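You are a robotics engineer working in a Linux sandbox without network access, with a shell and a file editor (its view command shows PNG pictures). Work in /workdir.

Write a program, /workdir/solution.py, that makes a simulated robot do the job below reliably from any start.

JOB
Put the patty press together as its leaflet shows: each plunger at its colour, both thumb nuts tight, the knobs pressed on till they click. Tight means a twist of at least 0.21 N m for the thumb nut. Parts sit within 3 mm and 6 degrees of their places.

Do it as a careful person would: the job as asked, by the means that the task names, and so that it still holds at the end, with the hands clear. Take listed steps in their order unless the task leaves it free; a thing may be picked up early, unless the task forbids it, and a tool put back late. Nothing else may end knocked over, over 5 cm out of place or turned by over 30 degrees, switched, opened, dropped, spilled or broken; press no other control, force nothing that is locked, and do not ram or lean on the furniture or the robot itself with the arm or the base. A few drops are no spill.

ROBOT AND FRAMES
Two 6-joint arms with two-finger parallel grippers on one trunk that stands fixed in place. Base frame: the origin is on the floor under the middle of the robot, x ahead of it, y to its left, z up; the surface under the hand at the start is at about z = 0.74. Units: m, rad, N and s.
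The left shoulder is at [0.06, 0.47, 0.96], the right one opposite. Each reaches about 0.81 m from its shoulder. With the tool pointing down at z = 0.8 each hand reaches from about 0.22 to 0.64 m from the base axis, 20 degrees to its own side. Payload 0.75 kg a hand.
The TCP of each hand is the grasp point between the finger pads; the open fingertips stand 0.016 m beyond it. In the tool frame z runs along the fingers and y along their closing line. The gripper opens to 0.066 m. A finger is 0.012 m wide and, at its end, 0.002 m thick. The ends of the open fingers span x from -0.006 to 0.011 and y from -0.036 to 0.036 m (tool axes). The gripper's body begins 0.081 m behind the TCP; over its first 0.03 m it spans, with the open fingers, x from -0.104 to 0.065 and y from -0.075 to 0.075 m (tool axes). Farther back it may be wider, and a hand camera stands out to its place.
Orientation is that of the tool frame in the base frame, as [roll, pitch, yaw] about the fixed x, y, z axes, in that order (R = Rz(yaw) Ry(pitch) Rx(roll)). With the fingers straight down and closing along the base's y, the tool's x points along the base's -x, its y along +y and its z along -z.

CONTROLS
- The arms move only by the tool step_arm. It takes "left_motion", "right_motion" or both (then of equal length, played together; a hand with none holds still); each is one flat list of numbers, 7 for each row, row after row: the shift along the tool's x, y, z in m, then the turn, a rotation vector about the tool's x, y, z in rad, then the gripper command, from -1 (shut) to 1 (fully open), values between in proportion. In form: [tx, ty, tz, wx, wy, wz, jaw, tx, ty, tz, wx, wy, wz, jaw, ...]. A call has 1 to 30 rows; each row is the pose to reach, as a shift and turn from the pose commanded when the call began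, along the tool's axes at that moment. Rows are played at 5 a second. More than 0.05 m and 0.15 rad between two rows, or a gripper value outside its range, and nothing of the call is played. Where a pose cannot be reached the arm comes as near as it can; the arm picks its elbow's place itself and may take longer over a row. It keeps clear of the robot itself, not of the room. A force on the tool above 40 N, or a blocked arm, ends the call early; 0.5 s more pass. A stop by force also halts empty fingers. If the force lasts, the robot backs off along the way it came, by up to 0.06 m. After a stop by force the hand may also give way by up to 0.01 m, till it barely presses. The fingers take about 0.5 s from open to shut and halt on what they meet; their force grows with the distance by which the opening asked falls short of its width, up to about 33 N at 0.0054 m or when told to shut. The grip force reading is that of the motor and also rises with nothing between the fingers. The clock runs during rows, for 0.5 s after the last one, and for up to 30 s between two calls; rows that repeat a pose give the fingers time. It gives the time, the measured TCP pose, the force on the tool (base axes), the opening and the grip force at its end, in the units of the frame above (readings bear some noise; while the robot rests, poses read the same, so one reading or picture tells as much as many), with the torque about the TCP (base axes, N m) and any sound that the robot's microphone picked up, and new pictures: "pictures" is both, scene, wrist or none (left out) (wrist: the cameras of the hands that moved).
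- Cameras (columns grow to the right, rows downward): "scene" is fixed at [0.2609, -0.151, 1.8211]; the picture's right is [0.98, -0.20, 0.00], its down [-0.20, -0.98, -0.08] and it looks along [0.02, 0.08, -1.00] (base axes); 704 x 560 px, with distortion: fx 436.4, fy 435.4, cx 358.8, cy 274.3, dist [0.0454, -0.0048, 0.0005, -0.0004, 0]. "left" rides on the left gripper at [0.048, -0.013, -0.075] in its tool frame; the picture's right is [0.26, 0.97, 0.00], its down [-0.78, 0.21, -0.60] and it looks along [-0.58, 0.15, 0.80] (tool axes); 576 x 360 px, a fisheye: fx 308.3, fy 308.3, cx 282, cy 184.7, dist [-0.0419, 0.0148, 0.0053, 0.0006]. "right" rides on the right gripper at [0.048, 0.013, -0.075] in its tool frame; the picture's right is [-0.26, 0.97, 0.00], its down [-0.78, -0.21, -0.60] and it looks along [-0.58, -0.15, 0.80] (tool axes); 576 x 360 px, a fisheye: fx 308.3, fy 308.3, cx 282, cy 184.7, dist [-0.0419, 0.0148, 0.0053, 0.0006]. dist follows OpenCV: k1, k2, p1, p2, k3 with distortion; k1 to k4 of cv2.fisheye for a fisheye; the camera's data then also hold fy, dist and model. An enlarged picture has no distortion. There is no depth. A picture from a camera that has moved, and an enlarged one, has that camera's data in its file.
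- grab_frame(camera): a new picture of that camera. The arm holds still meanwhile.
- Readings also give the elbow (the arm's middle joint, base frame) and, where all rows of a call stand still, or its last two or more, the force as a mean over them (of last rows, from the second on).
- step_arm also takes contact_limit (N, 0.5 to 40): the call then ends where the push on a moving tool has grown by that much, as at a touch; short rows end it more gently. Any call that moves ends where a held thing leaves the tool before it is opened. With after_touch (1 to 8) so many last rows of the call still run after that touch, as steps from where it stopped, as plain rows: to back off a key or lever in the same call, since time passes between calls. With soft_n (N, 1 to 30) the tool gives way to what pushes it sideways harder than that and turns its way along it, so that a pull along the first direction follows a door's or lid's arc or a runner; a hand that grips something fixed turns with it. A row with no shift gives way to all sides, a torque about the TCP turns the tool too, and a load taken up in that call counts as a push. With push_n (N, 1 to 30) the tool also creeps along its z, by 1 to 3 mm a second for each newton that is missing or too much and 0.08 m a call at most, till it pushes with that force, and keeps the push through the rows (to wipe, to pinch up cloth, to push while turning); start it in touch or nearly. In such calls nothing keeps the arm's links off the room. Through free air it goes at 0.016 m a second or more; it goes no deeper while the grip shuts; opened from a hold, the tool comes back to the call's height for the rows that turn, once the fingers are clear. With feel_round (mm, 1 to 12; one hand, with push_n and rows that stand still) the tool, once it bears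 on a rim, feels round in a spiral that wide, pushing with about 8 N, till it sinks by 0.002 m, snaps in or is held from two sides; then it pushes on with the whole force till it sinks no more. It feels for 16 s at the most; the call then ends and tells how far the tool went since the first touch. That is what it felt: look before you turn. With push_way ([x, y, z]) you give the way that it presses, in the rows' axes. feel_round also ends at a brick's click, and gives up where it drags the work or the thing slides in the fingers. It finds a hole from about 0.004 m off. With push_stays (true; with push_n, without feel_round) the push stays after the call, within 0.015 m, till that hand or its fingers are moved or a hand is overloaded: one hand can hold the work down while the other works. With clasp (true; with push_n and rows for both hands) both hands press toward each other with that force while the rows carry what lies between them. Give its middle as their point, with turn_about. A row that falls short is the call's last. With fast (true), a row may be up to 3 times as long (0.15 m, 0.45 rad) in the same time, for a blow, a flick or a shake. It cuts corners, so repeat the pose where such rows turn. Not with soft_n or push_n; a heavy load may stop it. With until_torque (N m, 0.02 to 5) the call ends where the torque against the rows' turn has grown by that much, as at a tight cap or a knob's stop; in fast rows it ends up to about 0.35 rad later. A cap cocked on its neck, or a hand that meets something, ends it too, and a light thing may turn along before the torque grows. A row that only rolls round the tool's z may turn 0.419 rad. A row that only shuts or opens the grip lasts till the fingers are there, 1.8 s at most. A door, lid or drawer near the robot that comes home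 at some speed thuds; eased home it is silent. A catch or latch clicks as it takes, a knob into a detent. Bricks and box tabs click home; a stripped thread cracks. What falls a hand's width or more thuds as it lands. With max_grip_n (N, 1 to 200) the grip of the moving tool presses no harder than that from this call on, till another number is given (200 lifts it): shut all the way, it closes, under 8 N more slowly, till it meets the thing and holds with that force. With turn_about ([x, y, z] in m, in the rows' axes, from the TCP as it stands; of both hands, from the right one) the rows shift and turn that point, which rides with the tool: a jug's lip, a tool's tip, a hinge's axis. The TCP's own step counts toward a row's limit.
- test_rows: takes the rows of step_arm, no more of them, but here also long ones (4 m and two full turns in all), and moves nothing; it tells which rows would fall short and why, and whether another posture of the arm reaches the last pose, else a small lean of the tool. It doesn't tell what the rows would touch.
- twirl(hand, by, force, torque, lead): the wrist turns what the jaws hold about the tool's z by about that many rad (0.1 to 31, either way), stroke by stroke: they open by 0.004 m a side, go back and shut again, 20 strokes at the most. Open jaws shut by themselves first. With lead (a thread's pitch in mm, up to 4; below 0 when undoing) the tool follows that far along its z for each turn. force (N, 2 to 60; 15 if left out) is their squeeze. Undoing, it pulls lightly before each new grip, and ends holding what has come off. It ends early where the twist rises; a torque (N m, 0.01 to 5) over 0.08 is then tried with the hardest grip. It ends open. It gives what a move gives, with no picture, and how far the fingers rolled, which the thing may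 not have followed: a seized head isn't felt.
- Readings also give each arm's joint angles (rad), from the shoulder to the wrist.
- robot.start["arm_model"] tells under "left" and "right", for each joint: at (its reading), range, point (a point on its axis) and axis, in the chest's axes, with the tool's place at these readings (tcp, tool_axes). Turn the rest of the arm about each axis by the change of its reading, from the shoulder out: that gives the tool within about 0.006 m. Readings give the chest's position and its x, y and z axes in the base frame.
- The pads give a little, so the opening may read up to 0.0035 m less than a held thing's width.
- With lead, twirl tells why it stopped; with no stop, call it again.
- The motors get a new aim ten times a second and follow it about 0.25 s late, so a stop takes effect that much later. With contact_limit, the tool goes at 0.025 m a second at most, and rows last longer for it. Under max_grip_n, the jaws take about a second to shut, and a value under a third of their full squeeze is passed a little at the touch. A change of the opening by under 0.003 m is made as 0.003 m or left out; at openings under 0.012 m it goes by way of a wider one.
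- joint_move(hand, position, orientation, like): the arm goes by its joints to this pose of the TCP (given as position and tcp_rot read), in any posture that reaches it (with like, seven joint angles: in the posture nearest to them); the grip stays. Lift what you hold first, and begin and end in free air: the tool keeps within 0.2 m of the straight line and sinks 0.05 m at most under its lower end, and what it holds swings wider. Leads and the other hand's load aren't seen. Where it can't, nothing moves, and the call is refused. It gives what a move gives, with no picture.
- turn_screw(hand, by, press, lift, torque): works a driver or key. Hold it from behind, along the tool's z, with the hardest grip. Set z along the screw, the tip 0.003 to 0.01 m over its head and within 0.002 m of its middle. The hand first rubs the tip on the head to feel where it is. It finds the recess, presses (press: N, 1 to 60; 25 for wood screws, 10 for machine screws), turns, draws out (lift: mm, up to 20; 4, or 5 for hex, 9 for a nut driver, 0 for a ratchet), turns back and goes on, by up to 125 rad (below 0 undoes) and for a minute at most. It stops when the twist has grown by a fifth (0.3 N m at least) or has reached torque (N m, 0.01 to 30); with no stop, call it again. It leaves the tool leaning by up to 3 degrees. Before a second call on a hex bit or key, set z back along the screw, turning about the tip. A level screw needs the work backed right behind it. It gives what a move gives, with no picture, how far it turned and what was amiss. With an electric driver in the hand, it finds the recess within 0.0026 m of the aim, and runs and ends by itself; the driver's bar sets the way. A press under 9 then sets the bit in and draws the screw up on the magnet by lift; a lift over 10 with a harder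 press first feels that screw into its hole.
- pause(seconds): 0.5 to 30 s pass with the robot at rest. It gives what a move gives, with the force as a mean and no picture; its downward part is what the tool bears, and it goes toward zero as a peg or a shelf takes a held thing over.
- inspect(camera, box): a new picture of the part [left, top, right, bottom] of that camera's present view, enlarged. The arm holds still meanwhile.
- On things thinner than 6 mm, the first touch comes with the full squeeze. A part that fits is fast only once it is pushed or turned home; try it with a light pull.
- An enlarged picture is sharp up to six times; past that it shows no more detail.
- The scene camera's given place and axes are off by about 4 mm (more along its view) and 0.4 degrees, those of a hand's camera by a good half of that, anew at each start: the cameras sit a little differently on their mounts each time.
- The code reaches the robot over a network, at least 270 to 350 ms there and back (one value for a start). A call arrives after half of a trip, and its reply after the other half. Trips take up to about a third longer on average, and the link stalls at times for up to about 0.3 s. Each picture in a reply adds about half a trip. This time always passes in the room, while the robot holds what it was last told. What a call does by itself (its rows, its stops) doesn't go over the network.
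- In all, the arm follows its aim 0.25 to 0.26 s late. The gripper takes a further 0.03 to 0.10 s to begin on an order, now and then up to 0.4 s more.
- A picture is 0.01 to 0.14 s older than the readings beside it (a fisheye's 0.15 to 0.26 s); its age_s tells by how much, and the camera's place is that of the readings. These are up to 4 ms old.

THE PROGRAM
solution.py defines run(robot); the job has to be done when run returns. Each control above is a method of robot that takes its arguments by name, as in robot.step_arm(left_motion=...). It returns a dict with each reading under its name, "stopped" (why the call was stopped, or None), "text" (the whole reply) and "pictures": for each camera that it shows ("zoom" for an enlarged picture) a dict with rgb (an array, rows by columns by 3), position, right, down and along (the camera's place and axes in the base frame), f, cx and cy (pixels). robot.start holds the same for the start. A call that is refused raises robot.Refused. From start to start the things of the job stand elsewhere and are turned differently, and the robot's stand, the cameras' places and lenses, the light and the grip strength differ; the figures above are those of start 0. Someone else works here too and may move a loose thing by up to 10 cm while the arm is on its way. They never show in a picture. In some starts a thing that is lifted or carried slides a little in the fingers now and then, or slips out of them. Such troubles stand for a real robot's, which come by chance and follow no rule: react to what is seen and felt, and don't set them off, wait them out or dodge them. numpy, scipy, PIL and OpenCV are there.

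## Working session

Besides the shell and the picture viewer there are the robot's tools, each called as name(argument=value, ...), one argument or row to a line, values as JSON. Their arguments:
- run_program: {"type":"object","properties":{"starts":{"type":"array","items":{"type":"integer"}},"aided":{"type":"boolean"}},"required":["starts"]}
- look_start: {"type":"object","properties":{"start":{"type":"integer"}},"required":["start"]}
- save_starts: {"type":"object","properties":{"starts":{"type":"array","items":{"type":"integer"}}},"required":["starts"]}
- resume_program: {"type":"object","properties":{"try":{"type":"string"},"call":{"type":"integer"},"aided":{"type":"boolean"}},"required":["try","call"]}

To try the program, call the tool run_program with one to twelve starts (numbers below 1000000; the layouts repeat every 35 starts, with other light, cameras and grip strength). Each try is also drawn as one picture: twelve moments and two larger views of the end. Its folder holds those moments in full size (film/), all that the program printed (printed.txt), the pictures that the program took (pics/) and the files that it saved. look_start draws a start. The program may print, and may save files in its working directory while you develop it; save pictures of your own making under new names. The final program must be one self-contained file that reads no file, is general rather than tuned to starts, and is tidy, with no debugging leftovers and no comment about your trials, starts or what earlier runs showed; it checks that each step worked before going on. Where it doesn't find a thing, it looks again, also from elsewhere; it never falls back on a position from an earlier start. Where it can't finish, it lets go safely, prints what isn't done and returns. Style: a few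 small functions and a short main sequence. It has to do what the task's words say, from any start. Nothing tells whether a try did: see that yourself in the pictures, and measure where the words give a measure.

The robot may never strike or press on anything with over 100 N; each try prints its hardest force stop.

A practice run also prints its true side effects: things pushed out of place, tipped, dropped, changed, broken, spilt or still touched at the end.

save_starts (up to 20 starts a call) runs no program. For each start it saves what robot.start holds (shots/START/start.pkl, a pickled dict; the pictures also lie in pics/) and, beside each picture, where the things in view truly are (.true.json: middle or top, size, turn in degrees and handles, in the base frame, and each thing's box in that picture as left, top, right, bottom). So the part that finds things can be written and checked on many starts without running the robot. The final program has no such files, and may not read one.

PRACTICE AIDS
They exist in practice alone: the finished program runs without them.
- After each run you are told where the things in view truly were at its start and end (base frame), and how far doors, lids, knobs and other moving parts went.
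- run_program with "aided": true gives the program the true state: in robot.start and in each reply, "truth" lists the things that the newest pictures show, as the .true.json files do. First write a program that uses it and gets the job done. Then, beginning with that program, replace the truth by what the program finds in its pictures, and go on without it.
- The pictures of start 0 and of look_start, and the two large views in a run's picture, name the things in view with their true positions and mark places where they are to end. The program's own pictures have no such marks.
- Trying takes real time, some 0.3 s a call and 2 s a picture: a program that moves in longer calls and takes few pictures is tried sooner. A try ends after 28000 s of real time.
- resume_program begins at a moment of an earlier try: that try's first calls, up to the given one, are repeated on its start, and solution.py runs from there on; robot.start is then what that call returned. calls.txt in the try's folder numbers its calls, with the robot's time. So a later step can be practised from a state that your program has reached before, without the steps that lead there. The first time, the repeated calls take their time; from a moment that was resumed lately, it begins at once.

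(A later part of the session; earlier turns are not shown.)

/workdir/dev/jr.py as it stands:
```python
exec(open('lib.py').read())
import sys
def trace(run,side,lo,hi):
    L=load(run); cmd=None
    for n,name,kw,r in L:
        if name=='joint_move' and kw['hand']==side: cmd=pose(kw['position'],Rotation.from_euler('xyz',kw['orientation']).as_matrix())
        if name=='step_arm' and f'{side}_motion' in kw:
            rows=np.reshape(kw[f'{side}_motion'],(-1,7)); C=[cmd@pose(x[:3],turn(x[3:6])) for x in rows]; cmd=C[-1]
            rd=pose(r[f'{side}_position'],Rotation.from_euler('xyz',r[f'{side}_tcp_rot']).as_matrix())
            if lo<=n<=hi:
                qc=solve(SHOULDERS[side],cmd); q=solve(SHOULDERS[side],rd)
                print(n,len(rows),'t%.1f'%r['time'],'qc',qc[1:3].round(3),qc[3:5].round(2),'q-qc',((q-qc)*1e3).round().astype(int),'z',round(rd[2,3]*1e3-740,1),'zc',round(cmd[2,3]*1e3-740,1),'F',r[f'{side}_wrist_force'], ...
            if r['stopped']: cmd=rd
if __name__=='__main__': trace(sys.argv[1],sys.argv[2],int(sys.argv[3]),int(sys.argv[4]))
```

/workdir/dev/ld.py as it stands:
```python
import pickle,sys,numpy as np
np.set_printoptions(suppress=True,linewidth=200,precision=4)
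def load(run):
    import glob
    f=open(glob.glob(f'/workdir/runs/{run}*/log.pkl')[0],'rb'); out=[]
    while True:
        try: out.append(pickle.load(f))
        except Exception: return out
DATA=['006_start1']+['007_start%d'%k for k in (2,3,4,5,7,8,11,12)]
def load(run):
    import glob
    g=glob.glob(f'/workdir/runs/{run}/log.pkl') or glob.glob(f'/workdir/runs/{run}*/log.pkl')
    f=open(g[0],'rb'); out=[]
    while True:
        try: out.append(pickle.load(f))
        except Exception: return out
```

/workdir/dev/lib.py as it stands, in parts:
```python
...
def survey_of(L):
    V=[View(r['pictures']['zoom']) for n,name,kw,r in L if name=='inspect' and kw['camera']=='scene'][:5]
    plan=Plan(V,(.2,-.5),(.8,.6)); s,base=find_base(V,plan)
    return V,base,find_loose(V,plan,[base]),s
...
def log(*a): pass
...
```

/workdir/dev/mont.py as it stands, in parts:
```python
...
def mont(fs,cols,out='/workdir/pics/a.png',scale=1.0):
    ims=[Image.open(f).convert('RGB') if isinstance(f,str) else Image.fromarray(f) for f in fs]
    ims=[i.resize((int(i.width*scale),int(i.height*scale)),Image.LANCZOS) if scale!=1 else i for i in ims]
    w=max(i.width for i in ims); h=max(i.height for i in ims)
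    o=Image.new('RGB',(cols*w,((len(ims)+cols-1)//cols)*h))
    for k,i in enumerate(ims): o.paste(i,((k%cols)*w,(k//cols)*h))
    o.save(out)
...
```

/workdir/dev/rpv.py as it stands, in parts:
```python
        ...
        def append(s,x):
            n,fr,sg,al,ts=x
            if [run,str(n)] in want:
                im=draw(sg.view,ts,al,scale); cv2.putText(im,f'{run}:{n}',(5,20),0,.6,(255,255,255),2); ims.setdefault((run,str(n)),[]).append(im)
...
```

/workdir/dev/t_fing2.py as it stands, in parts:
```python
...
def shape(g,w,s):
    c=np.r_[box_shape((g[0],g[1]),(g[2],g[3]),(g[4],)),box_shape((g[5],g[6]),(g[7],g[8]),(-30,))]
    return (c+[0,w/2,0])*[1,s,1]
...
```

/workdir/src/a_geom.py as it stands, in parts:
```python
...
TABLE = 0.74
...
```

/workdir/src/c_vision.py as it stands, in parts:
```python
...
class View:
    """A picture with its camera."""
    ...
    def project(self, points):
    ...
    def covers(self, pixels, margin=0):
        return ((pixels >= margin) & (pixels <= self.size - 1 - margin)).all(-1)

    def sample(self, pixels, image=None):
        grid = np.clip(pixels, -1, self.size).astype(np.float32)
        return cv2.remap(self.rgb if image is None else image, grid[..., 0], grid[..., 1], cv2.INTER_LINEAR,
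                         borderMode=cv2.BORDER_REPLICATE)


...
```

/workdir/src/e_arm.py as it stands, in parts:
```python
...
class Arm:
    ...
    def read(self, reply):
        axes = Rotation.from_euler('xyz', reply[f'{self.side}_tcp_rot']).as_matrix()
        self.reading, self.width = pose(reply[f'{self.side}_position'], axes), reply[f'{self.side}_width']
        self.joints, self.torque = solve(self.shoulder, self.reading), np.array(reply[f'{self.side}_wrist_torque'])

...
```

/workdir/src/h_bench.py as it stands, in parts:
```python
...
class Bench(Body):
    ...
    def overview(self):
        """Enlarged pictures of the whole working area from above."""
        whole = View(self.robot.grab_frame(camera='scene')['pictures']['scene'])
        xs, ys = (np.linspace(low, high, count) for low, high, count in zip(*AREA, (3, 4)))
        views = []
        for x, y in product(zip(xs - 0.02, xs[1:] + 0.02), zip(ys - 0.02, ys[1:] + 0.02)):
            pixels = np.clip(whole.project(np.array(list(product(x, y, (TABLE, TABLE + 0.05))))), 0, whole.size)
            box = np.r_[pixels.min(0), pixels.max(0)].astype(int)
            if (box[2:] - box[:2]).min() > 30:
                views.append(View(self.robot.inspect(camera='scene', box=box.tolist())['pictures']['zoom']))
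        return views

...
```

View /workdir/pics/a.png

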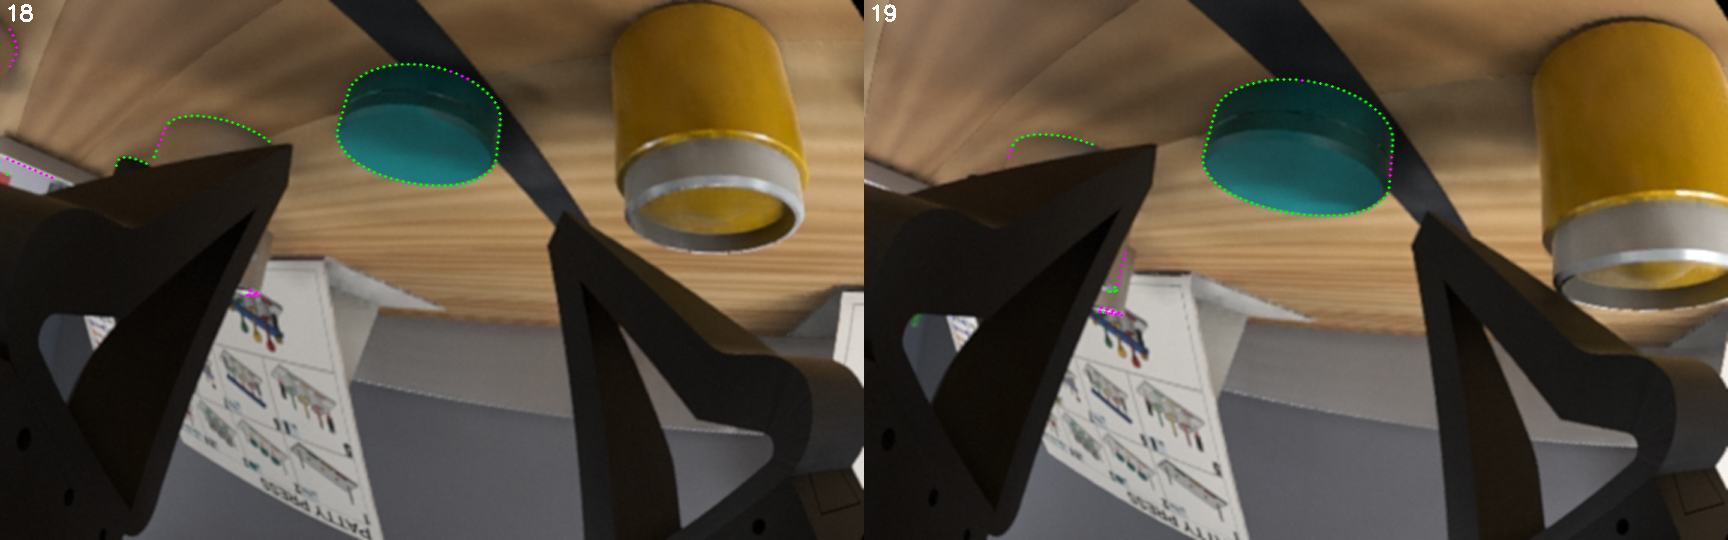

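```bash
cd /workdir/dev; export OMP_NUM_THREADS=1; cat mont.py; python - <<'E'
exec(open('lib.py').read())
import pickle
ims=[]
for s in range(20):
    st=pickle.load(open(f'/workdir/shots/{s}/start.pkl','rb'))
    im=st['pictures']['scene']['rgb'][60:330,200:660].copy()
    cv2.putText(im,str(s),(5,20),0,.7,(255,255,255),2)
    ims.append(im)
mont(ims,4)
E
ls /workdir/shots/4 /workdir/shots/4/pics; python -c "
import json,glob
for s in range(20):
    f=glob.glob(f'/workdir/shots/{s}/pics/*scene.true.json')[0]
    d=json.load(open(f)); T=d if isinstance(d,list) else d.get('things',d)
    print(s,[t['name'] for t in T if not any(k in t['name'] for k in('disc','ring','plunger','bar','spacer','nut'))])
"
```

```text
import sys,glob
from PIL import Image
def mont(fs,cols,out='/workdir/pics/a.png',scale=1.0):
    ims=[Image.open(f).convert('RGB') if isinstance(f,str) else Image.fromarray(f) for f in fs]
    ims=[i.resize((int(i.width*scale),int(i.height*scale)),Image.LANCZOS) if scale!=1 else i for i in ims]
    w=max(i.width for i in ims); h=max(i.height for i in ims)
    o=Image.new('RGB',(cols*w,((len(ims)+cols-1)//cols)*h))
    for k,i in enumerate(ims): o.paste(i,((k%cols)*w,(k//cols)*h))
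    o.save(out)
if __name__=='__main__':
    mont(sys.argv[3:],int(sys.argv[1]),scale=float(sys.argv[2]))
/workdir/shots/4:
pics
start.pkl

/workdir/shots/4/pics:
000_left.json
000_left.png
000_left.true.json
000_right.json
000_right.png
000_right.true.json
000_scene.json
000_scene.png
000_scene.true.json
0 []
1 []
2 []
3 []
4 []
5 []
6 []
7 []
8 []
9 []
10 []
11 []
12 []
13 []
14 []
15 []
16 []
17 []
18 []
19 []
```

View /workdir/pics/a.png

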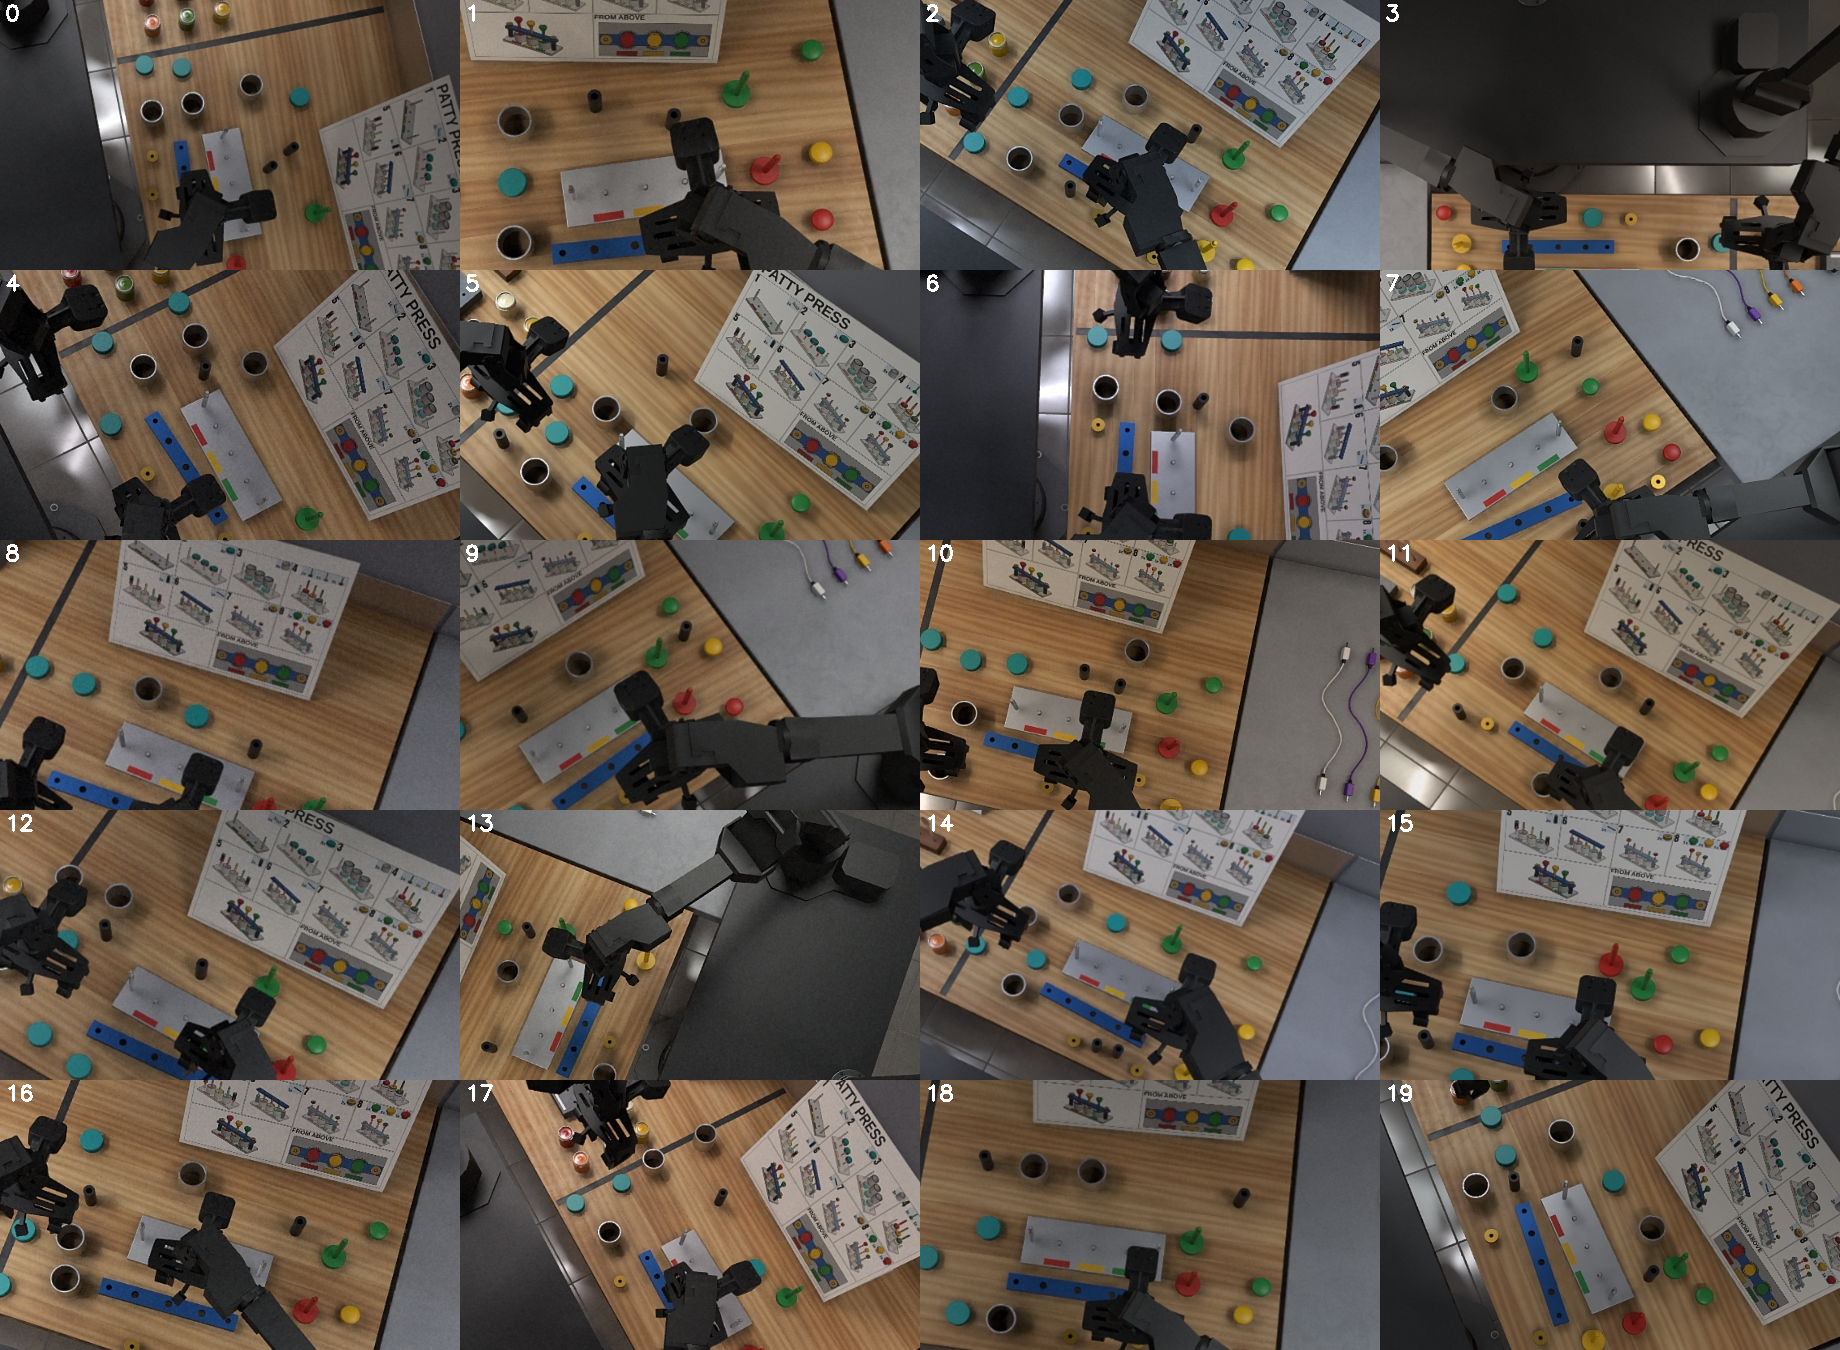

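```bash
cd /workdir/dev; export OMP_NUM_THREADS=1; cat > plan_pic.py <<'E'
exec(open('lib.py').read())
import sys,pickle
def first(run):
    f=open(f'/workdir/runs/{run}/log.pkl','rb'); V=[];whole=None;th=None
    while True:
        n,name,kw,r=pickle.load(f)
        if name=='grab_frame' and whole is None: whole=View(r['pictures']['scene'])
        if name=='inspect': V.append(View(r['pictures']['zoom']))
        if name=='note:map': return whole,V,kw['things']
def flat(views,low,high,h=0,cell=1.5e-3):
    xy=np.stack(np.meshgrid(*[np.arange(a,b,cell) for a,b in zip(low,high)],indexing='ij'),-1)
    pts=np.dstack([xy,np.full(xy.shape[:2],TABLE+h)]); rgb=np.zeros(pts.shape,np.float32)
    for v in views:
        px=v.project(pts); rgb=np.where(v.covers(px,1)[...,None],v.sample(px),rgb)
    return (np.clip(rgb*.7,0,1)**.8*255).astype(np.uint8)
if __name__=='__main__':
    ims=[]
    low,high=(.15,-.65),(.95,.85)
    for run in sys.argv[2:]:
        w,V,th=first(run)
        im=np.ascontiguousarray(flat([w]+V,low,high,0,1.7e-3)[::-1,::-1])
        for x in np.arange(.2,.95,.1): 
            r=int((high[0]-x)/1.7e-3); cv2.line(im,(0,r),(8,r),(255,255,255),1); cv2.putText(im,'%.1f'%x,(10,r),0,.35,(255,255,255),1)
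        for y in np.arange(-.6,.85,.1): 
            c=int((high[1]-y)/1.7e-3); cv2.line(im,(c,0),(c,8),(255,255,255),1); cv2.putText(im,'%.1f'%y,(c-10,20),0,.35,(255,255,255),1)
        cv2.putText(im,run,(700,450),0,.6,(255,255,255),2); ims.append(im)
    mont(ims,int(sys.argv[1]))
E
python plan_pic.py 2 018_start{0,2,4,5,7,8}
```

```text
(no output)
```

View /workdir/pics/a.png

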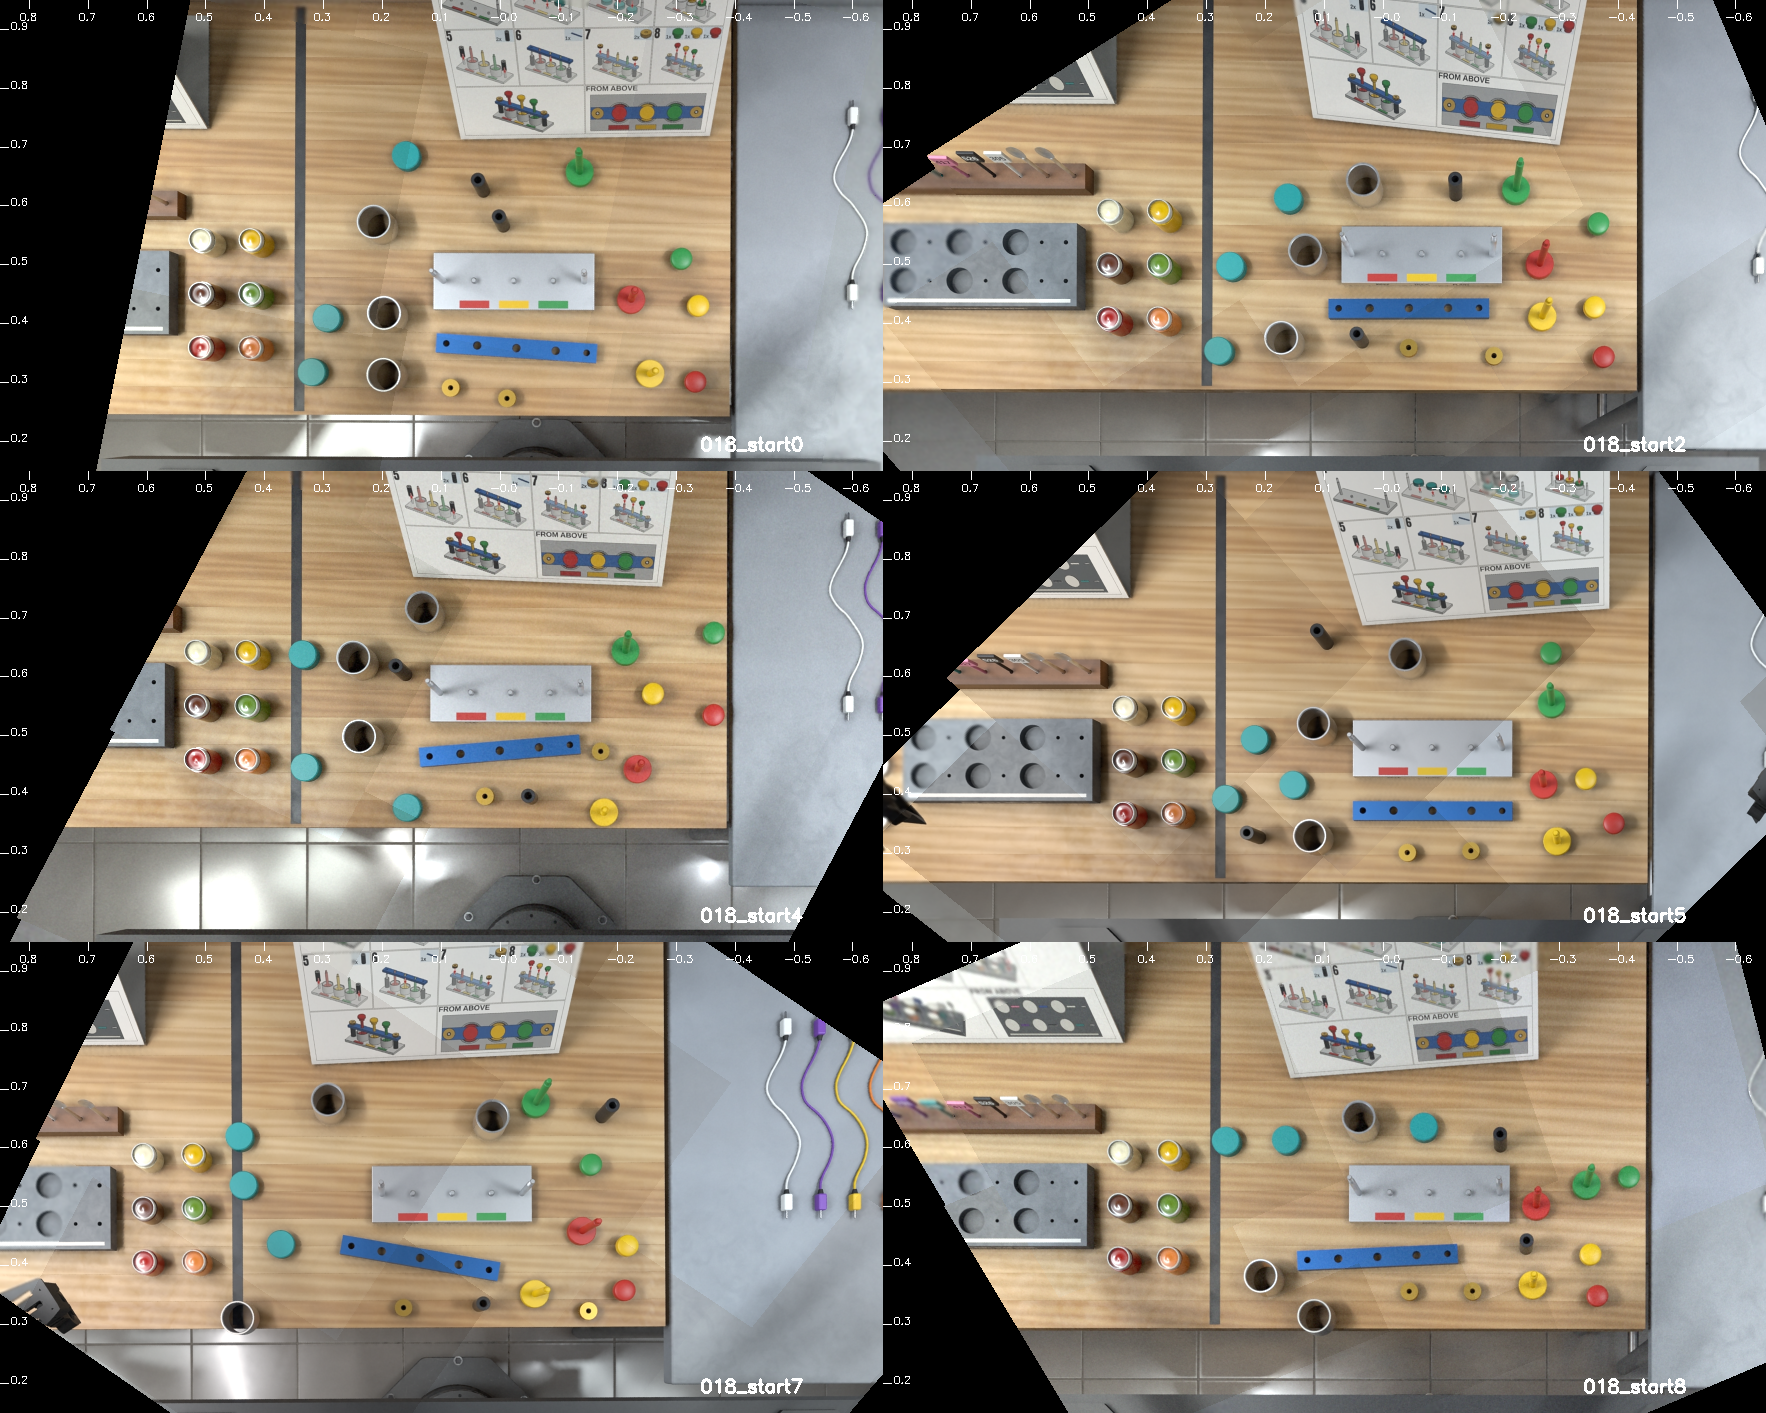

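```bash
cd /workdir; for s in 0 2 3 5 6 7 8 9 10 11 12; do echo "== $s"; grep -E "MISSED|TEXT|plan " runs/018_start$s/log.txt | cut -c1-190 | head -42; done 2>&1 | grep -v "plan knob\|plan nut" | head -230
```

```text
== 0
17 plan disc 4.49 [[left 42.00 [0.73 1.14] [0.92 0.91]]] 
57 plan disc 1.56 [[left 21.00 [2.37 2.24] [0.86 0.59]]] 
100 plan disc 0.49 [[left -7.00 [2.06 -2.42] [0.90 -2.31]]] 
139 plan ring 3.40 [[left 35.00 [1.96 2.04] [0.85 0.21]]] 
172 plan ring 1.31 [[left 21.00 [2.21 1.53] [0.86 0.58]]] 
196 plan ring 0.09 [[left 7.00 [1.12 0.62] [0.90 0.55]]] 
204 TEXT [heard: thud stopped in row 10 (left hand): the held thing left the tool; the commanded pose is now the measured one]
204 MISSED stopped in row 10 (left hand): the held thing left the tool; the commanded pose is now the measured one
216 MISSED a ring is missing
223 MISSED a ring is missing
== 2
17 plan disc 2.09 [[left -0.00 [2.07 -1.11] [1.11 -1.05]]] relay
36 plan disc 2.53 [[left -0.00 [1.44 0.59] [1.58 0.59]]] relay
51 plan disc 4.51 [[left 21.00 [0.91 -0.35] [0.88 -0.50]]] relay
66 plan disc 1.69 [[right 27.98 [1.17 0.99] [0.98 0.40]]] 
86 plan disc 0.34 [[right 13.98 [1.91 -0.22] [0.96 -0.13]]] 
101 plan disc 0.09 [[right 0.09 [1.18 0.99] [0.90 1.86]]] 
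116 plan ring 0.11 [[left 7.00 [0.91 1.28] [2.51 1.38]]] relay
== 3
16 plan disc 0.84 [[left 21.00 [0.92 0.38] [1.34 0.41]]] 
39 plan disc 0.01 [[left -0.00 [2.30 -1.87] [1.16 -1.75]]] 
58 plan disc 0.01 [[left -0.00 [1.89 -2.51] [1.43 -2.43]]] 
76 plan ring 0.71 [[left 21.00 [0.90 -0.02] [1.35 -0.00]]] 
94 plan ring 0.00 [[left -0.00 [0.88 -2.53] [1.16 -2.54]]] 
114 plan ring 0.00 [[left -0.00 [2.18 1.50] [1.41 1.49]]] 
141 plan yellow plunger 2.10 [[right 7.00 [1.78 -1.20] [0.98 -1.26]]] relay
161 plan red plunger 2.43 [[left 28.00 [0.75 -0.28] [1.85 -0.83]]] 
182 plan green plunger 2.37 [[right 28.00 [1.25 -0.15] [0.76 -0.18]]] 
204 plan yellow plunger 0.01 [[left -0.16 [1.54 0.97] [1.12 0.86]]] 
227 plan spacer 4.80 [[right 42.00 [0.73 -0.54] [1.30 -1.20]]] 
249 plan spacer 0.05 [[left -0.00 [1.06 0.99] [1.53 1.05]]] 
273 plan bar 2.26 [[left -0.00 [1.78 0.80] [1.53 1.04]] [right 28.00 [1.63 -1.31] [0.87 -0.98]]] 
763 plan red knob 2.00 [[right -0.00 [2.07 0.06] [1.21 0.06]]] relay
779 plan yellow knob 2.09 [[right 7.00 [1.54 -0.69] [0.87 -0.69]]] relay
799 plan green knob 2.17 [[right 35.00 [1.27 -0.10] [0.93 -0.22]]] 
845 MISSED the green knob did not click
875 MISSED the green knob did not click
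899 TEXT [heard: snap]
900 plan red knob 0.00 [[left -0.00 [1.22 -1.65] [1.30 -1.65]]] 
934 TEXT [heard: snap]
935 plan yellow knob 0.01 [[left -0.00 [1.65 -1.60] [1.04 -1.48]]] 
966 TEXT [heard: snap]
== 5
17 plan disc 2.01 [[left -0.00 [1.57 -0.20] [1.44 -0.07]]] relay
36 plan disc 3.28 [[left 28.00 [2.23 2.11] [0.73 0.21]]] 
55 plan disc 2.21 [[left -14.00 [1.68 -2.37] [0.75 -2.60]]] 
72 plan disc 0.00 [[right -0.02 [1.16 2.20] [1.28 2.22]]] 
96 plan ring 3.43 [[right 35.00 [0.76 0.25] [1.59 1.30]]] 
113 plan ring 1.40 [[right 21.00 [0.86 -0.23] [1.60 -1.03]]] 
134 plan ring 0.99 [[left 21.00 [1.38 0.61] [0.91 0.63]]] 
153 plan red plunger 0.40 [[right 14.00 [2.09 -0.42] [0.91 -0.26]]] 
176 plan yellow plunger 0.08 [[right 7.00 [2.33 -0.86] [1.05 -0.87]]] 
204 plan green plunger 0.00 [[right -0.00 [1.26 -0.17] [1.22 -0.14]]] 
226 plan spacer 2.06 [[left -0.00 [2.03 1.32] [1.45 1.23]]] relay
249 plan spacer 3.26 [[left 35.00 [0.78 0.44] [1.45 1.17]]] 
271 plan spacer 0.05 [[right 0.11 [1.12 -0.95] [1.45 -1.00]]] 
298 plan bar 0.57 [[left 14.00 [1.46 0.84] [0.95 0.90]] [right -0.00 [1.86 -0.85] [1.43 -0.99]]] 
715 TEXT [stopped in row 10 (right hand): the held thing left the tool; the commanded pose is now the measured one]
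715 MISSED stopped in row 10 (right hand): the held thing left the tool; the commanded pose is now the measured one
743 TEXT [stopped in row 6 (right hand): the held thing left the tool; the commanded pose is now the measured one]
743 MISSED stopped in row 6 (right hand): the held thing left the tool; the commanded pose is now the measured one
798 plan green knob 0.10 [[right 7.00 [0.90 -1.05] [1.33 -0.94]]] 
830 TEXT [heard: snap]
831 plan red knob 1.16 [[right 14.00 [2.43 -1.90] [0.87 -0.19]]] 
863 TEXT [heard: snap]
864 plan yellow knob 0.08 [[right 7.00 [2.07 -0.84] [0.96 -0.83]]] 
888 TEXT [heard: snap]
== 6
17 plan disc 2.00 [[right 28.00 [0.94 0.46] [1.15 1.66]]] 
36 plan disc 1.15 [[left 21.00 [2.05 -0.33] [0.86 -0.17]]] 
56 plan disc 0.69 [[left -7.00 [2.44 -2.45] [0.86 -2.64]]] 
71 plan ring 2.95 [[left 35.00 [0.94 -1.07] [0.80 -0.32]]] 
92 plan ring 0.94 [[left 21.00 [1.77 0.22] [0.85 0.19]]] 
117 plan ring 0.34 [[left 14.00 [2.15 0.81] [0.96 0.86]]] 
135 plan red plunger 1.84 [[right 28.00 [1.96 1.36] [0.89 0.50]]] 
157 plan yellow plunger 0.36 [[right 14.00 [2.29 -0.00] [0.98 -0.00]]] 
176 plan green plunger 0.08 [[right 7.00 [1.34 -0.94] [1.08 -0.94]]] 
194 plan spacer 0.13 [[left 7.00 [1.11 1.05] [1.06 1.13]]] 
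221 plan spacer 0.05 [[right -0.00 [1.28 -1.00] [1.22 -0.94]]] 
245 plan bar 0.08 [[left 7.00 [1.61 0.84] [1.08 0.85]] [right -0.00 [1.61 -0.72] [1.20 -0.94]]] 
678 plan red knob 2.85 [[right 28.00 [2.51 2.38] [0.87 0.10]]] 
708 TEXT [heard: snap]
709 plan green knob 0.35 [[right 14.00 [0.94 0.73] [1.12 0.83]]] 
740 TEXT [heard: snap]
741 plan yellow knob 0.66 [[right 14.00 [1.97 0.21] [0.87 -0.01]]] 
770 TEXT [heard: snap]
== 7
16 plan disc 2.17 [[left 28.00 [2.16 2.01] [0.93 0.46]]] 
37 plan disc 0.36 [[left 14.00 [1.27 0.63] [0.87 0.76]]] 
54 plan disc 0.00 [[left -0.00 [1.50 -2.42] [0.89 -2.42]]] 
== 8
17 plan disc 2.44 [[left 7.00 [0.89 -0.68] [1.40 -0.58]]] relay
37 plan disc 4.23 [[right 42.00 [0.88 0.20] [1.46 1.45]]] 
57 plan disc 4.68 [[left -21.00 [0.91 -2.39] [0.65 -2.83]]] 
172 MISSED the disc does not go on
188 plan disc 4.31 [[left -21.00 [0.93 -2.39] [0.70 -2.83]]] 
189 MISSED the disc is not where it was
199 plan disc 5.28 [[left 42.00 [1.15 0.81] [1.21 0.86]]] 
313 MISSED the disc does not go on
330 plan disc 5.26 [[left 42.00 [1.04 1.16] [1.21 0.83]]] 
442 MISSED the disc does not go on
459 plan disc 5.38 [[left 42.00 [1.07 1.18] [1.26 0.87]]] 
574 MISSED the disc does not go on
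591 plan disc 5.31 [[left -21.00 [0.66 -2.60] [0.68 -2.56]]] 
597 MISSED the fingers met something beside the disc
608 plan disc 4.86 [[left -21.00 [0.75 -2.86] [0.79 -2.82]]] 
725 MISSED the disc does not go on
740 plan disc 5.34 [[left 42.00 [1.10 1.20] [1.23 0.86]]] 
855 MISSED the disc does not go on
871 plan disc 5.08 [[left 42.00 [1.06 0.68] [1.16 0.81]]] 
991 MISSED the disc does not go on
1005 plan disc 5.09 [[left 42.00 [0.86 1.07] [1.17 0.84]]] 
1125 MISSED the disc does not go on
== 9
17 plan disc 3.90 [[left 35.00 [2.07 2.26] [0.79 0.23]]] 
38 plan disc 0.76 [[left 21.00 [1.14 0.16] [0.91 0.26]]] 
54 plan disc 0.63 [[left -7.00 [1.75 -1.52] [0.87 -2.28]]] 
73 plan ring 2.13 [[left 35.00 [0.89 0.37] [1.27 0.44]]] 
93 plan ring 1.94 [[right 21.00 [0.77 -0.24] [1.42 -0.91]]] 
118 plan ring 0.10 [[left 7.00 [2.08 0.58] [0.88 0.57]]] 
138 plan red plunger 1.90 [[right 28.00 [2.09 -1.62] [0.89 -0.66]]] 
157 plan yellow plunger 0.33 [[right 14.00 [2.20 -0.34] [0.99 -0.30]]] 
181 plan green plunger 0.03 [[right -0.00 [1.28 2.53] [0.98 2.52]]] 
201 plan spacer 0.90 [[left 21.00 [0.88 0.56] [1.43 0.89]]] 
231 plan spacer 0.05 [[right -0.00 [1.41 -1.01] [1.24 -0.95]]] 
259 plan bar 1.07 [[left -0.00 [1.48 0.68] [0.99 0.86]] [right -0.00 [1.61 -0.87] [1.21 -0.95]]] 
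720 plan red knob 2.43 [[right 28.00 [2.36 -2.27] [0.91 -0.27]]] 
762 MISSED the red knob did not click
792 MISSED the red knob did not click
819 MISSED the red knob did not click
849 MISSED the red knob did not click
875 MISSED the red knob did not click
902 MISSED the red knob did not click
931 MISSED the red knob did not click
957 MISSED the red knob did not click
984 MISSED the red knob did not click
1014 MISSED the red knob did not click
1044 MISSED the red knob did not click
== 10
17 plan disc 3.41 [[left 35.00 [1.66 -1.50] [0.78 -0.23]]] 
35 plan disc 1.06 [[left 21.00 [1.05 -0.06] [0.86 -0.06]]] 
50 plan disc 0.52 [[left -7.00 [1.17 -2.43] [0.87 -2.52]]] 
66 plan ring 2.71 [[right 28.00 [0.78 0.39] [1.16 1.69]]] 
86 plan ring 1.16 [[left 21.00 [1.92 0.40] [0.83 0.31]]] 
104 plan ring 0.35 [[left 14.00 [2.24 1.00] [0.95 0.98]]] 
120 plan red plunger 1.75 [[right 28.00 [2.06 0.80] [0.92 0.56]]] 
144 plan yellow plunger 0.44 [[right 14.00 [2.37 -0.81] [0.96 -0.57]]] 
169 plan green plunger 0.09 [[right 7.00 [1.21 -0.09] [1.14 -0.05]]] 
190 plan spacer 4.80 [[right 28.00 [0.68 -0.52] [1.12 -0.63]]] relay
211 plan spacer 0.50 [[right 14.00 [0.87 -0.52] [1.46 -0.82]]] 
233 plan spacer 0.13 [[left 7.05 [1.91 0.75] [1.14 0.69]]] 
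258 plan bar 2.06 [[left 7.00 [1.61 1.00] [1.09 0.96]] [right 21.00 [1.75 -1.19] [1.46 -1.24]]] 
540 TEXT [stopped in row 6 (right hand): the held thing left the tool; the commanded pose is now the measured one]
540 MISSED stopped in row 6 (right hand): the held thing left the tool; the commanded pose is now the measured one
779 TEXT [stopped in row 6 (right hand): the held thing left the tool; the commanded pose is now the measured one]
779 MISSED stopped in row 6 (right hand): the held thing left the tool; the commanded pose is now the measured one
792 MISSED the nut is not where it was
805 MISSED the nut is not where it was
818 MISSED the nut is not where it was
831 MISSED the nut is not where it was
844 MISSED the nut is not where it was
857 MISSED the nut is not where it was
870 MISSED the nut is not where it was
883 MISSED the nut is not where it was
== 11
16 plan disc 2.21 [[left 35.00 [1.18 0.29] [0.88 0.43]]] 
36 plan disc 0.79 [[left 21.00 [0.91 0.21] [0.95 0.04]]] 
53 plan disc 0.46 [[left -7.00 [1.84 -2.46] [0.87 -2.45]]] 
70 plan ring 5.06 [[left 42.00 [0.66 -0.24] [1.28 -1.29]]] 
72 MISSED the ring is not where it was
83 plan spacer 7.33 [[right 42.00 [0.68 -0.84] [2.26 -2.52]]] relay
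104 plan ring 7.66 [[right 49.00 [0.76 0.48] [1.02 1.44]]] 
122 plan ring 1.31 [[right -21.00 [1.28 2.35] [0.84 2.43]]] 
151 plan ring 0.33 [[left 14.00 [1.41 0.80] [0.99 0.77]]] 
172 plan red plunger 2.65 [[right 14.00 [1.70 0.09] [0.92 0.08]]] relay
191 plan yellow plunger 3.69 [[right 35.00 [2.10 -1.85] [0.89 -0.39]]] 
210 plan green plunger 1.04 [[right 21.00 [1.39 -0.06] [0.89 -0.02]]] 
232 plan red plunger 0.32 [[left 13.86 [1.79 0.13] [1.06 0.14]]] 
255 plan spacer 0.86 [[right 14.14 [2.38 -0.44] [0.97 -0.43]]] 
286 plan spacer 0.14 [[left 7.00 [2.04 0.65] [1.06 0.78]]] 
311 plan bar 2.58 [[left 7.00 [1.51 1.02] [1.01 1.05]] [right 21.00 [1.43 -1.15] [0.93 -1.10]]] 
830 plan red knob 2.32 [[right -0.00 [1.84 1.31] [1.02 1.22]]] relay
850 plan yellow knob 2.82 [[right 35.00 [1.75 1.69] [0.90 0.50]]] 
892 TEXT [stops so far: 1, the hardest at 40 N stopped in row 4 (left hand): the force on the tool passed its limit at 40 N (the readings are from after the stop); the commanded pose is now 
892 MISSED stopped in row 4 (left hand): the force on the tool passed its limit at 40 N (the readings are from after the stop); the commanded pose is now the measured one
893 TEXT [stops so far: 1, the hardest at 40 N]
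894 TEXT [stops so far: 1, the hardest at 40 N]
895 TEXT [stops so far: 1, the hardest at 40 N]
896 TEXT [stops so far: 1, the hardest at 40 N]
897 TEXT [stops so far: 1, the hardest at 40 N]
905 TEXT [stops so far: 1, the hardest at 40 N]
906 TEXT [stops so far: 1, the hardest at 40 N]
907 TEXT [stops so far: 1, the hardest at 40 N]
908 TEXT [stops so far: 1, the hardest at 40 N]
909 TEXT [stops so far: 1, the hardest at 40 N]
910 TEXT [stops so far: 1, the hardest at 40 N]
911 TEXT [stops so far: 1, the hardest at 40 N]
912 TEXT [stops so far: 1, the hardest at 40 N]
913 TEXT [heard: snap stops so far: 1, the hardest at 40 N]
914 TEXT [stops so far: 1, the hardest at 40 N]
914 plan green knob 1.29 [[right 28.00 [1.15 0.65] [0.94 0.70]]] 
915 TEXT [stops so far: 1, the hardest at 40 N]
916 TEXT [stops so far: 1, the hardest at 40 N]
917 TEXT [stops so far: 1, the hardest at 40 N]
918 TEXT [stops so far: 1, the hardest at 40 N]
== 12
16 plan disc 0.11 [[left 7.00 [1.80 0.44] [0.90 0.57]]] 
36 plan disc 0.00 [[left -0.00 [2.36 -1.78] [1.11 -1.75]]] 
55 plan disc 0.01 [[left -0.00 [2.22 -2.32] [1.40 -2.42]]] 
70 plan ring 0.09 [[left 7.00 [1.06 0.36] [0.96 0.29]]] 
93 plan ring 0.01 [[left -0.00 [1.05 0.24] [1.09 0.34]]] 
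111 plan ring 0.01 [[left -0.00 [2.14 1.34] [1.36 1.23]]] 
128 plan green plunger 5.34 [[left 42.00 [0.85 0.24] [1.64 1.17]]] 
151 plan red plunger 2.10 [[right 7.00 [0.95 -1.18] [1.42 -1.09]]] relay
170 plan yellow plunger 0.36 [[left 14.00 [0.94 0.59] [1.40 0.45]]] 
193 plan red plunger 0.00 [[left 0.19 [1.17 0.93] [1.34 0.97]]] 
```

```bash
cd /workdir; sed -n '/^196 plan/,$p' runs/018_start0/log.txt | cut -c1-220 | head -40; cd dev; export OMP_NUM_THREADS=1; python jr.py 018_start0 left 200 206; python - <<'E'
exec(open('lib.py').read())
L=load('018_start0')
for n,name,kw,r in L:
    if 198<=n<=210 and r and r.get('truth'): print(n,name,[ (t['name'],t['centre'],t['tilt'],t['yaw']) for t in r['truth'] if 'ring' in t['name']])
    if 201<=n<=205 and r and 'left_width' in r: print(n,r['left_width'],r['left_grasp_force'],r['time'])
E
grep -l "left the tool" /workdir/runs/*/printed.txt
```

```text
196 plan ring 0.09 [[left 7.00 [1.12 0.62] [0.90 0.55]]] 
196 route 40.00 4
197 mount [0.69 0.59] [-0.31 0.85 1.13]
197 locate left 0.79 461 [-1.14 1.22 -0.57 0.28 0.12 0.23] [0.20 0.16 0.31 0.11 0.14 0.07]
197 refit ring 0.78 [0.01 -0.00 0.00 0.00 0.00 0.00]
198 mount [0.69 0.62] [-0.43 0.56 1.44]
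198 locate left 0.82 485 [0.90 -0.38 -0.42 -0.07 -0.09 0.04] [0.13 0.11 0.21 0.09 0.13 0.06]
198 refit ring 0.79 [0.01 -0.00 0.00 0.00 0.00 0.00]
199 align 0 [[-0.35 -1.06 -1.05 4.70 5.73 0.36]] [-0.24]
201 align 0 [[-0.29 0.03 -1.11 -1.26 4.68 -1.04]] [-0.72]
202 closed [53.90]
203 route 20.22 6
204 TEXT [heard: thud stopped in row 10 (left hand): the held thing left the tool; the commanded pose is now the measured one]
204 MISSED stopped in row 10 (left hand): the held thing left the tool; the commanded pose is now the measured one
206 route 40.00 1
216 survey 16 [0.47 -0.03 0.74]
216 MISSED a ring is missing
223 survey 16 [0.47 -0.03 0.74]
223 MISSED a ring is missing
200 12 t501.4 qc [0.864 1.11 ] [-0.11  1.  ] q-qc [-1 19 13  3 -1 -5] z 41.5 zc 56.1 F [-2.5, 1.0, -0.3]  []
201 5 t503.2 qc [0.864 1.11 ] [-0.11  1.  ] q-qc [-1 19 13  4 -3 -4] z 41.1 zc 56.1 F [5.0, -2.6, -0.2]  []
202 3 t504.9 qc [0.864 1.11 ] [-0.11  1.  ] q-qc [ 0 19 16  2 -7 -2] z 40.8 zc 56.1 F [1.7, -1.6, 0.0]  []
203 6 t507.0 qc [0.827 1.109] [-0.1   1.03] q-qc [ 0 25 17  4 -7 -3] z 56.9 zc 76.2 F [8.5, -4.0, -2.1]  []
204 20 t510.4 qc [0.891 0.864] [-0.09  1.2 ] q-qc [ 164 -113   50    4   98   17] z 158.9 zc 111.9 F [4.5, -3.6, 1.1] stopped in row 10 (left hand): the held thing left the tool; the commanded pose is now the measured one []
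205 3 t512.2 qc [0.778 0.914] [-0.09  1.3 ] q-qc [ 0 -1  2  3  0 -1] z 158.8 zc 158.9 F [0.1, -0.7, -0.6]  []
206 9 t514.9 qc [0.741 0.854] [-0.08  1.4 ] q-qc [ 0  2  9 -2 -1  3] z 192.7 zc 196.9 F [3.7, -3.0, -0.6]  []
198 step_arm [('mould ring', [0.47, -0.024, 0.775], 0, -63.0), ('mould ring', [0.561, 0.201, 0.761], 0, 62.0), ('mould ring', [0.469, -0.09, 0.775], 0, 115.0)]
199 step_arm [('mould ring', [0.47, -0.024, 0.775], 0, -63.0), ('mould ring', [0.561, 0.201, 0.761], 0, 62.0), ('mould ring', [0.469, -0.09, 0.775], 0, 115.0)]
200 step_arm [('mould ring', [0.47, -0.024, 0.775], 0, -63.0), ('mould ring', [0.561, 0.201, 0.761], 0, 62.0), ('mould ring', [0.469, -0.09, 0.775], 0, 115.0)]
201 step_arm [('mould ring', [0.47, -0.024, 0.775], 0, -63.0), ('mould ring', [0.561, 0.201, 0.761], 0, 62.0), ('mould ring', [0.469, -0.09, 0.775], 0, 115.0)]
201 0.0658 0.1 503.2
202 step_arm [('mould ring', [0.47, -0.024, 0.775], 0, -63.0), ('mould ring', [0.561, 0.201, 0.761], 0, 62.0), ('mould ring', [0.469, -0.09, 0.775], 0, 115.0)]
202 0.0539 33.2 504.9
203 step_arm [('mould ring', [0.47, -0.024, 0.775], 0, -63.0), ('mould ring', [0.56, 0.203, 0.777], 0, 62.0), ('mould ring', [0.469, -0.09, 0.775], 0, 115.0)]
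203 0.0539 33.1 507.0
204 step_arm [('mould ring', [0.47, -0.024, 0.775], 0, -63.0), ('mould ring', [0.482, 0.177, 0.768], 90, 92.0), ('mould ring', [0.469, -0.09, 0.775], 0, 115.0)]
204 0.0 24.4 510.4
205 step_arm [('mould ring', [0.47, -0.024, 0.775], 0, -63.0), ('mould ring', [0.482, 0.177, 0.768], 90, 92.0), ('mould ring', [0.469, -0.09, 0.775], 0, 115.0)]
205 0.0099 0.1 512.2
206 step_arm [('mould ring', [0.47, -0.024, 0.775], 0, -63.0), ('mould ring', [0.482, 0.177, 0.768], 90, 92.0), ('mould ring', [0.469, -0.09, 0.775], 0, 115.0)]
207 step_arm [('mould ring', [0.47, -0.024, 0.775], 0, -63.0), ('mould ring', [0.482, 0.177, 0.768], 90, 92.0), ('mould ring', [0.469, -0.09, 0.775], 0, 115.0)]
208 step_arm [('mould ring', [0.47, -0.024, 0.775], 0, -63.0), ('mould ring', [0.482, 0.177, 0.768], 90, 92.0), ('mould ring', [0.469, -0.09, 0.775], 0, 115.0)]
209 joint_move [('mould ring', [0.47, -0.024, 0.775], 0, -63.0), ('mould ring', [0.482, 0.177, 0.768], 90, 92.0), ('mould ring', [0.469, -0.09, 0.775], 0, 115.0)]
210 grab_frame [('mould ring', [0.47, -0.024, 0.775], 0, -63.0), ('mould ring', [0.482, 0.177, 0.768], 90, 92.0), ('mould ring', [0.469, -0.09, 0.775], 0, 115.0)]
/workdir/runs/018_start0/printed.txt
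/workdir/runs/018_start10/printed.txt
/workdir/runs/018_start5/printed.txt
```

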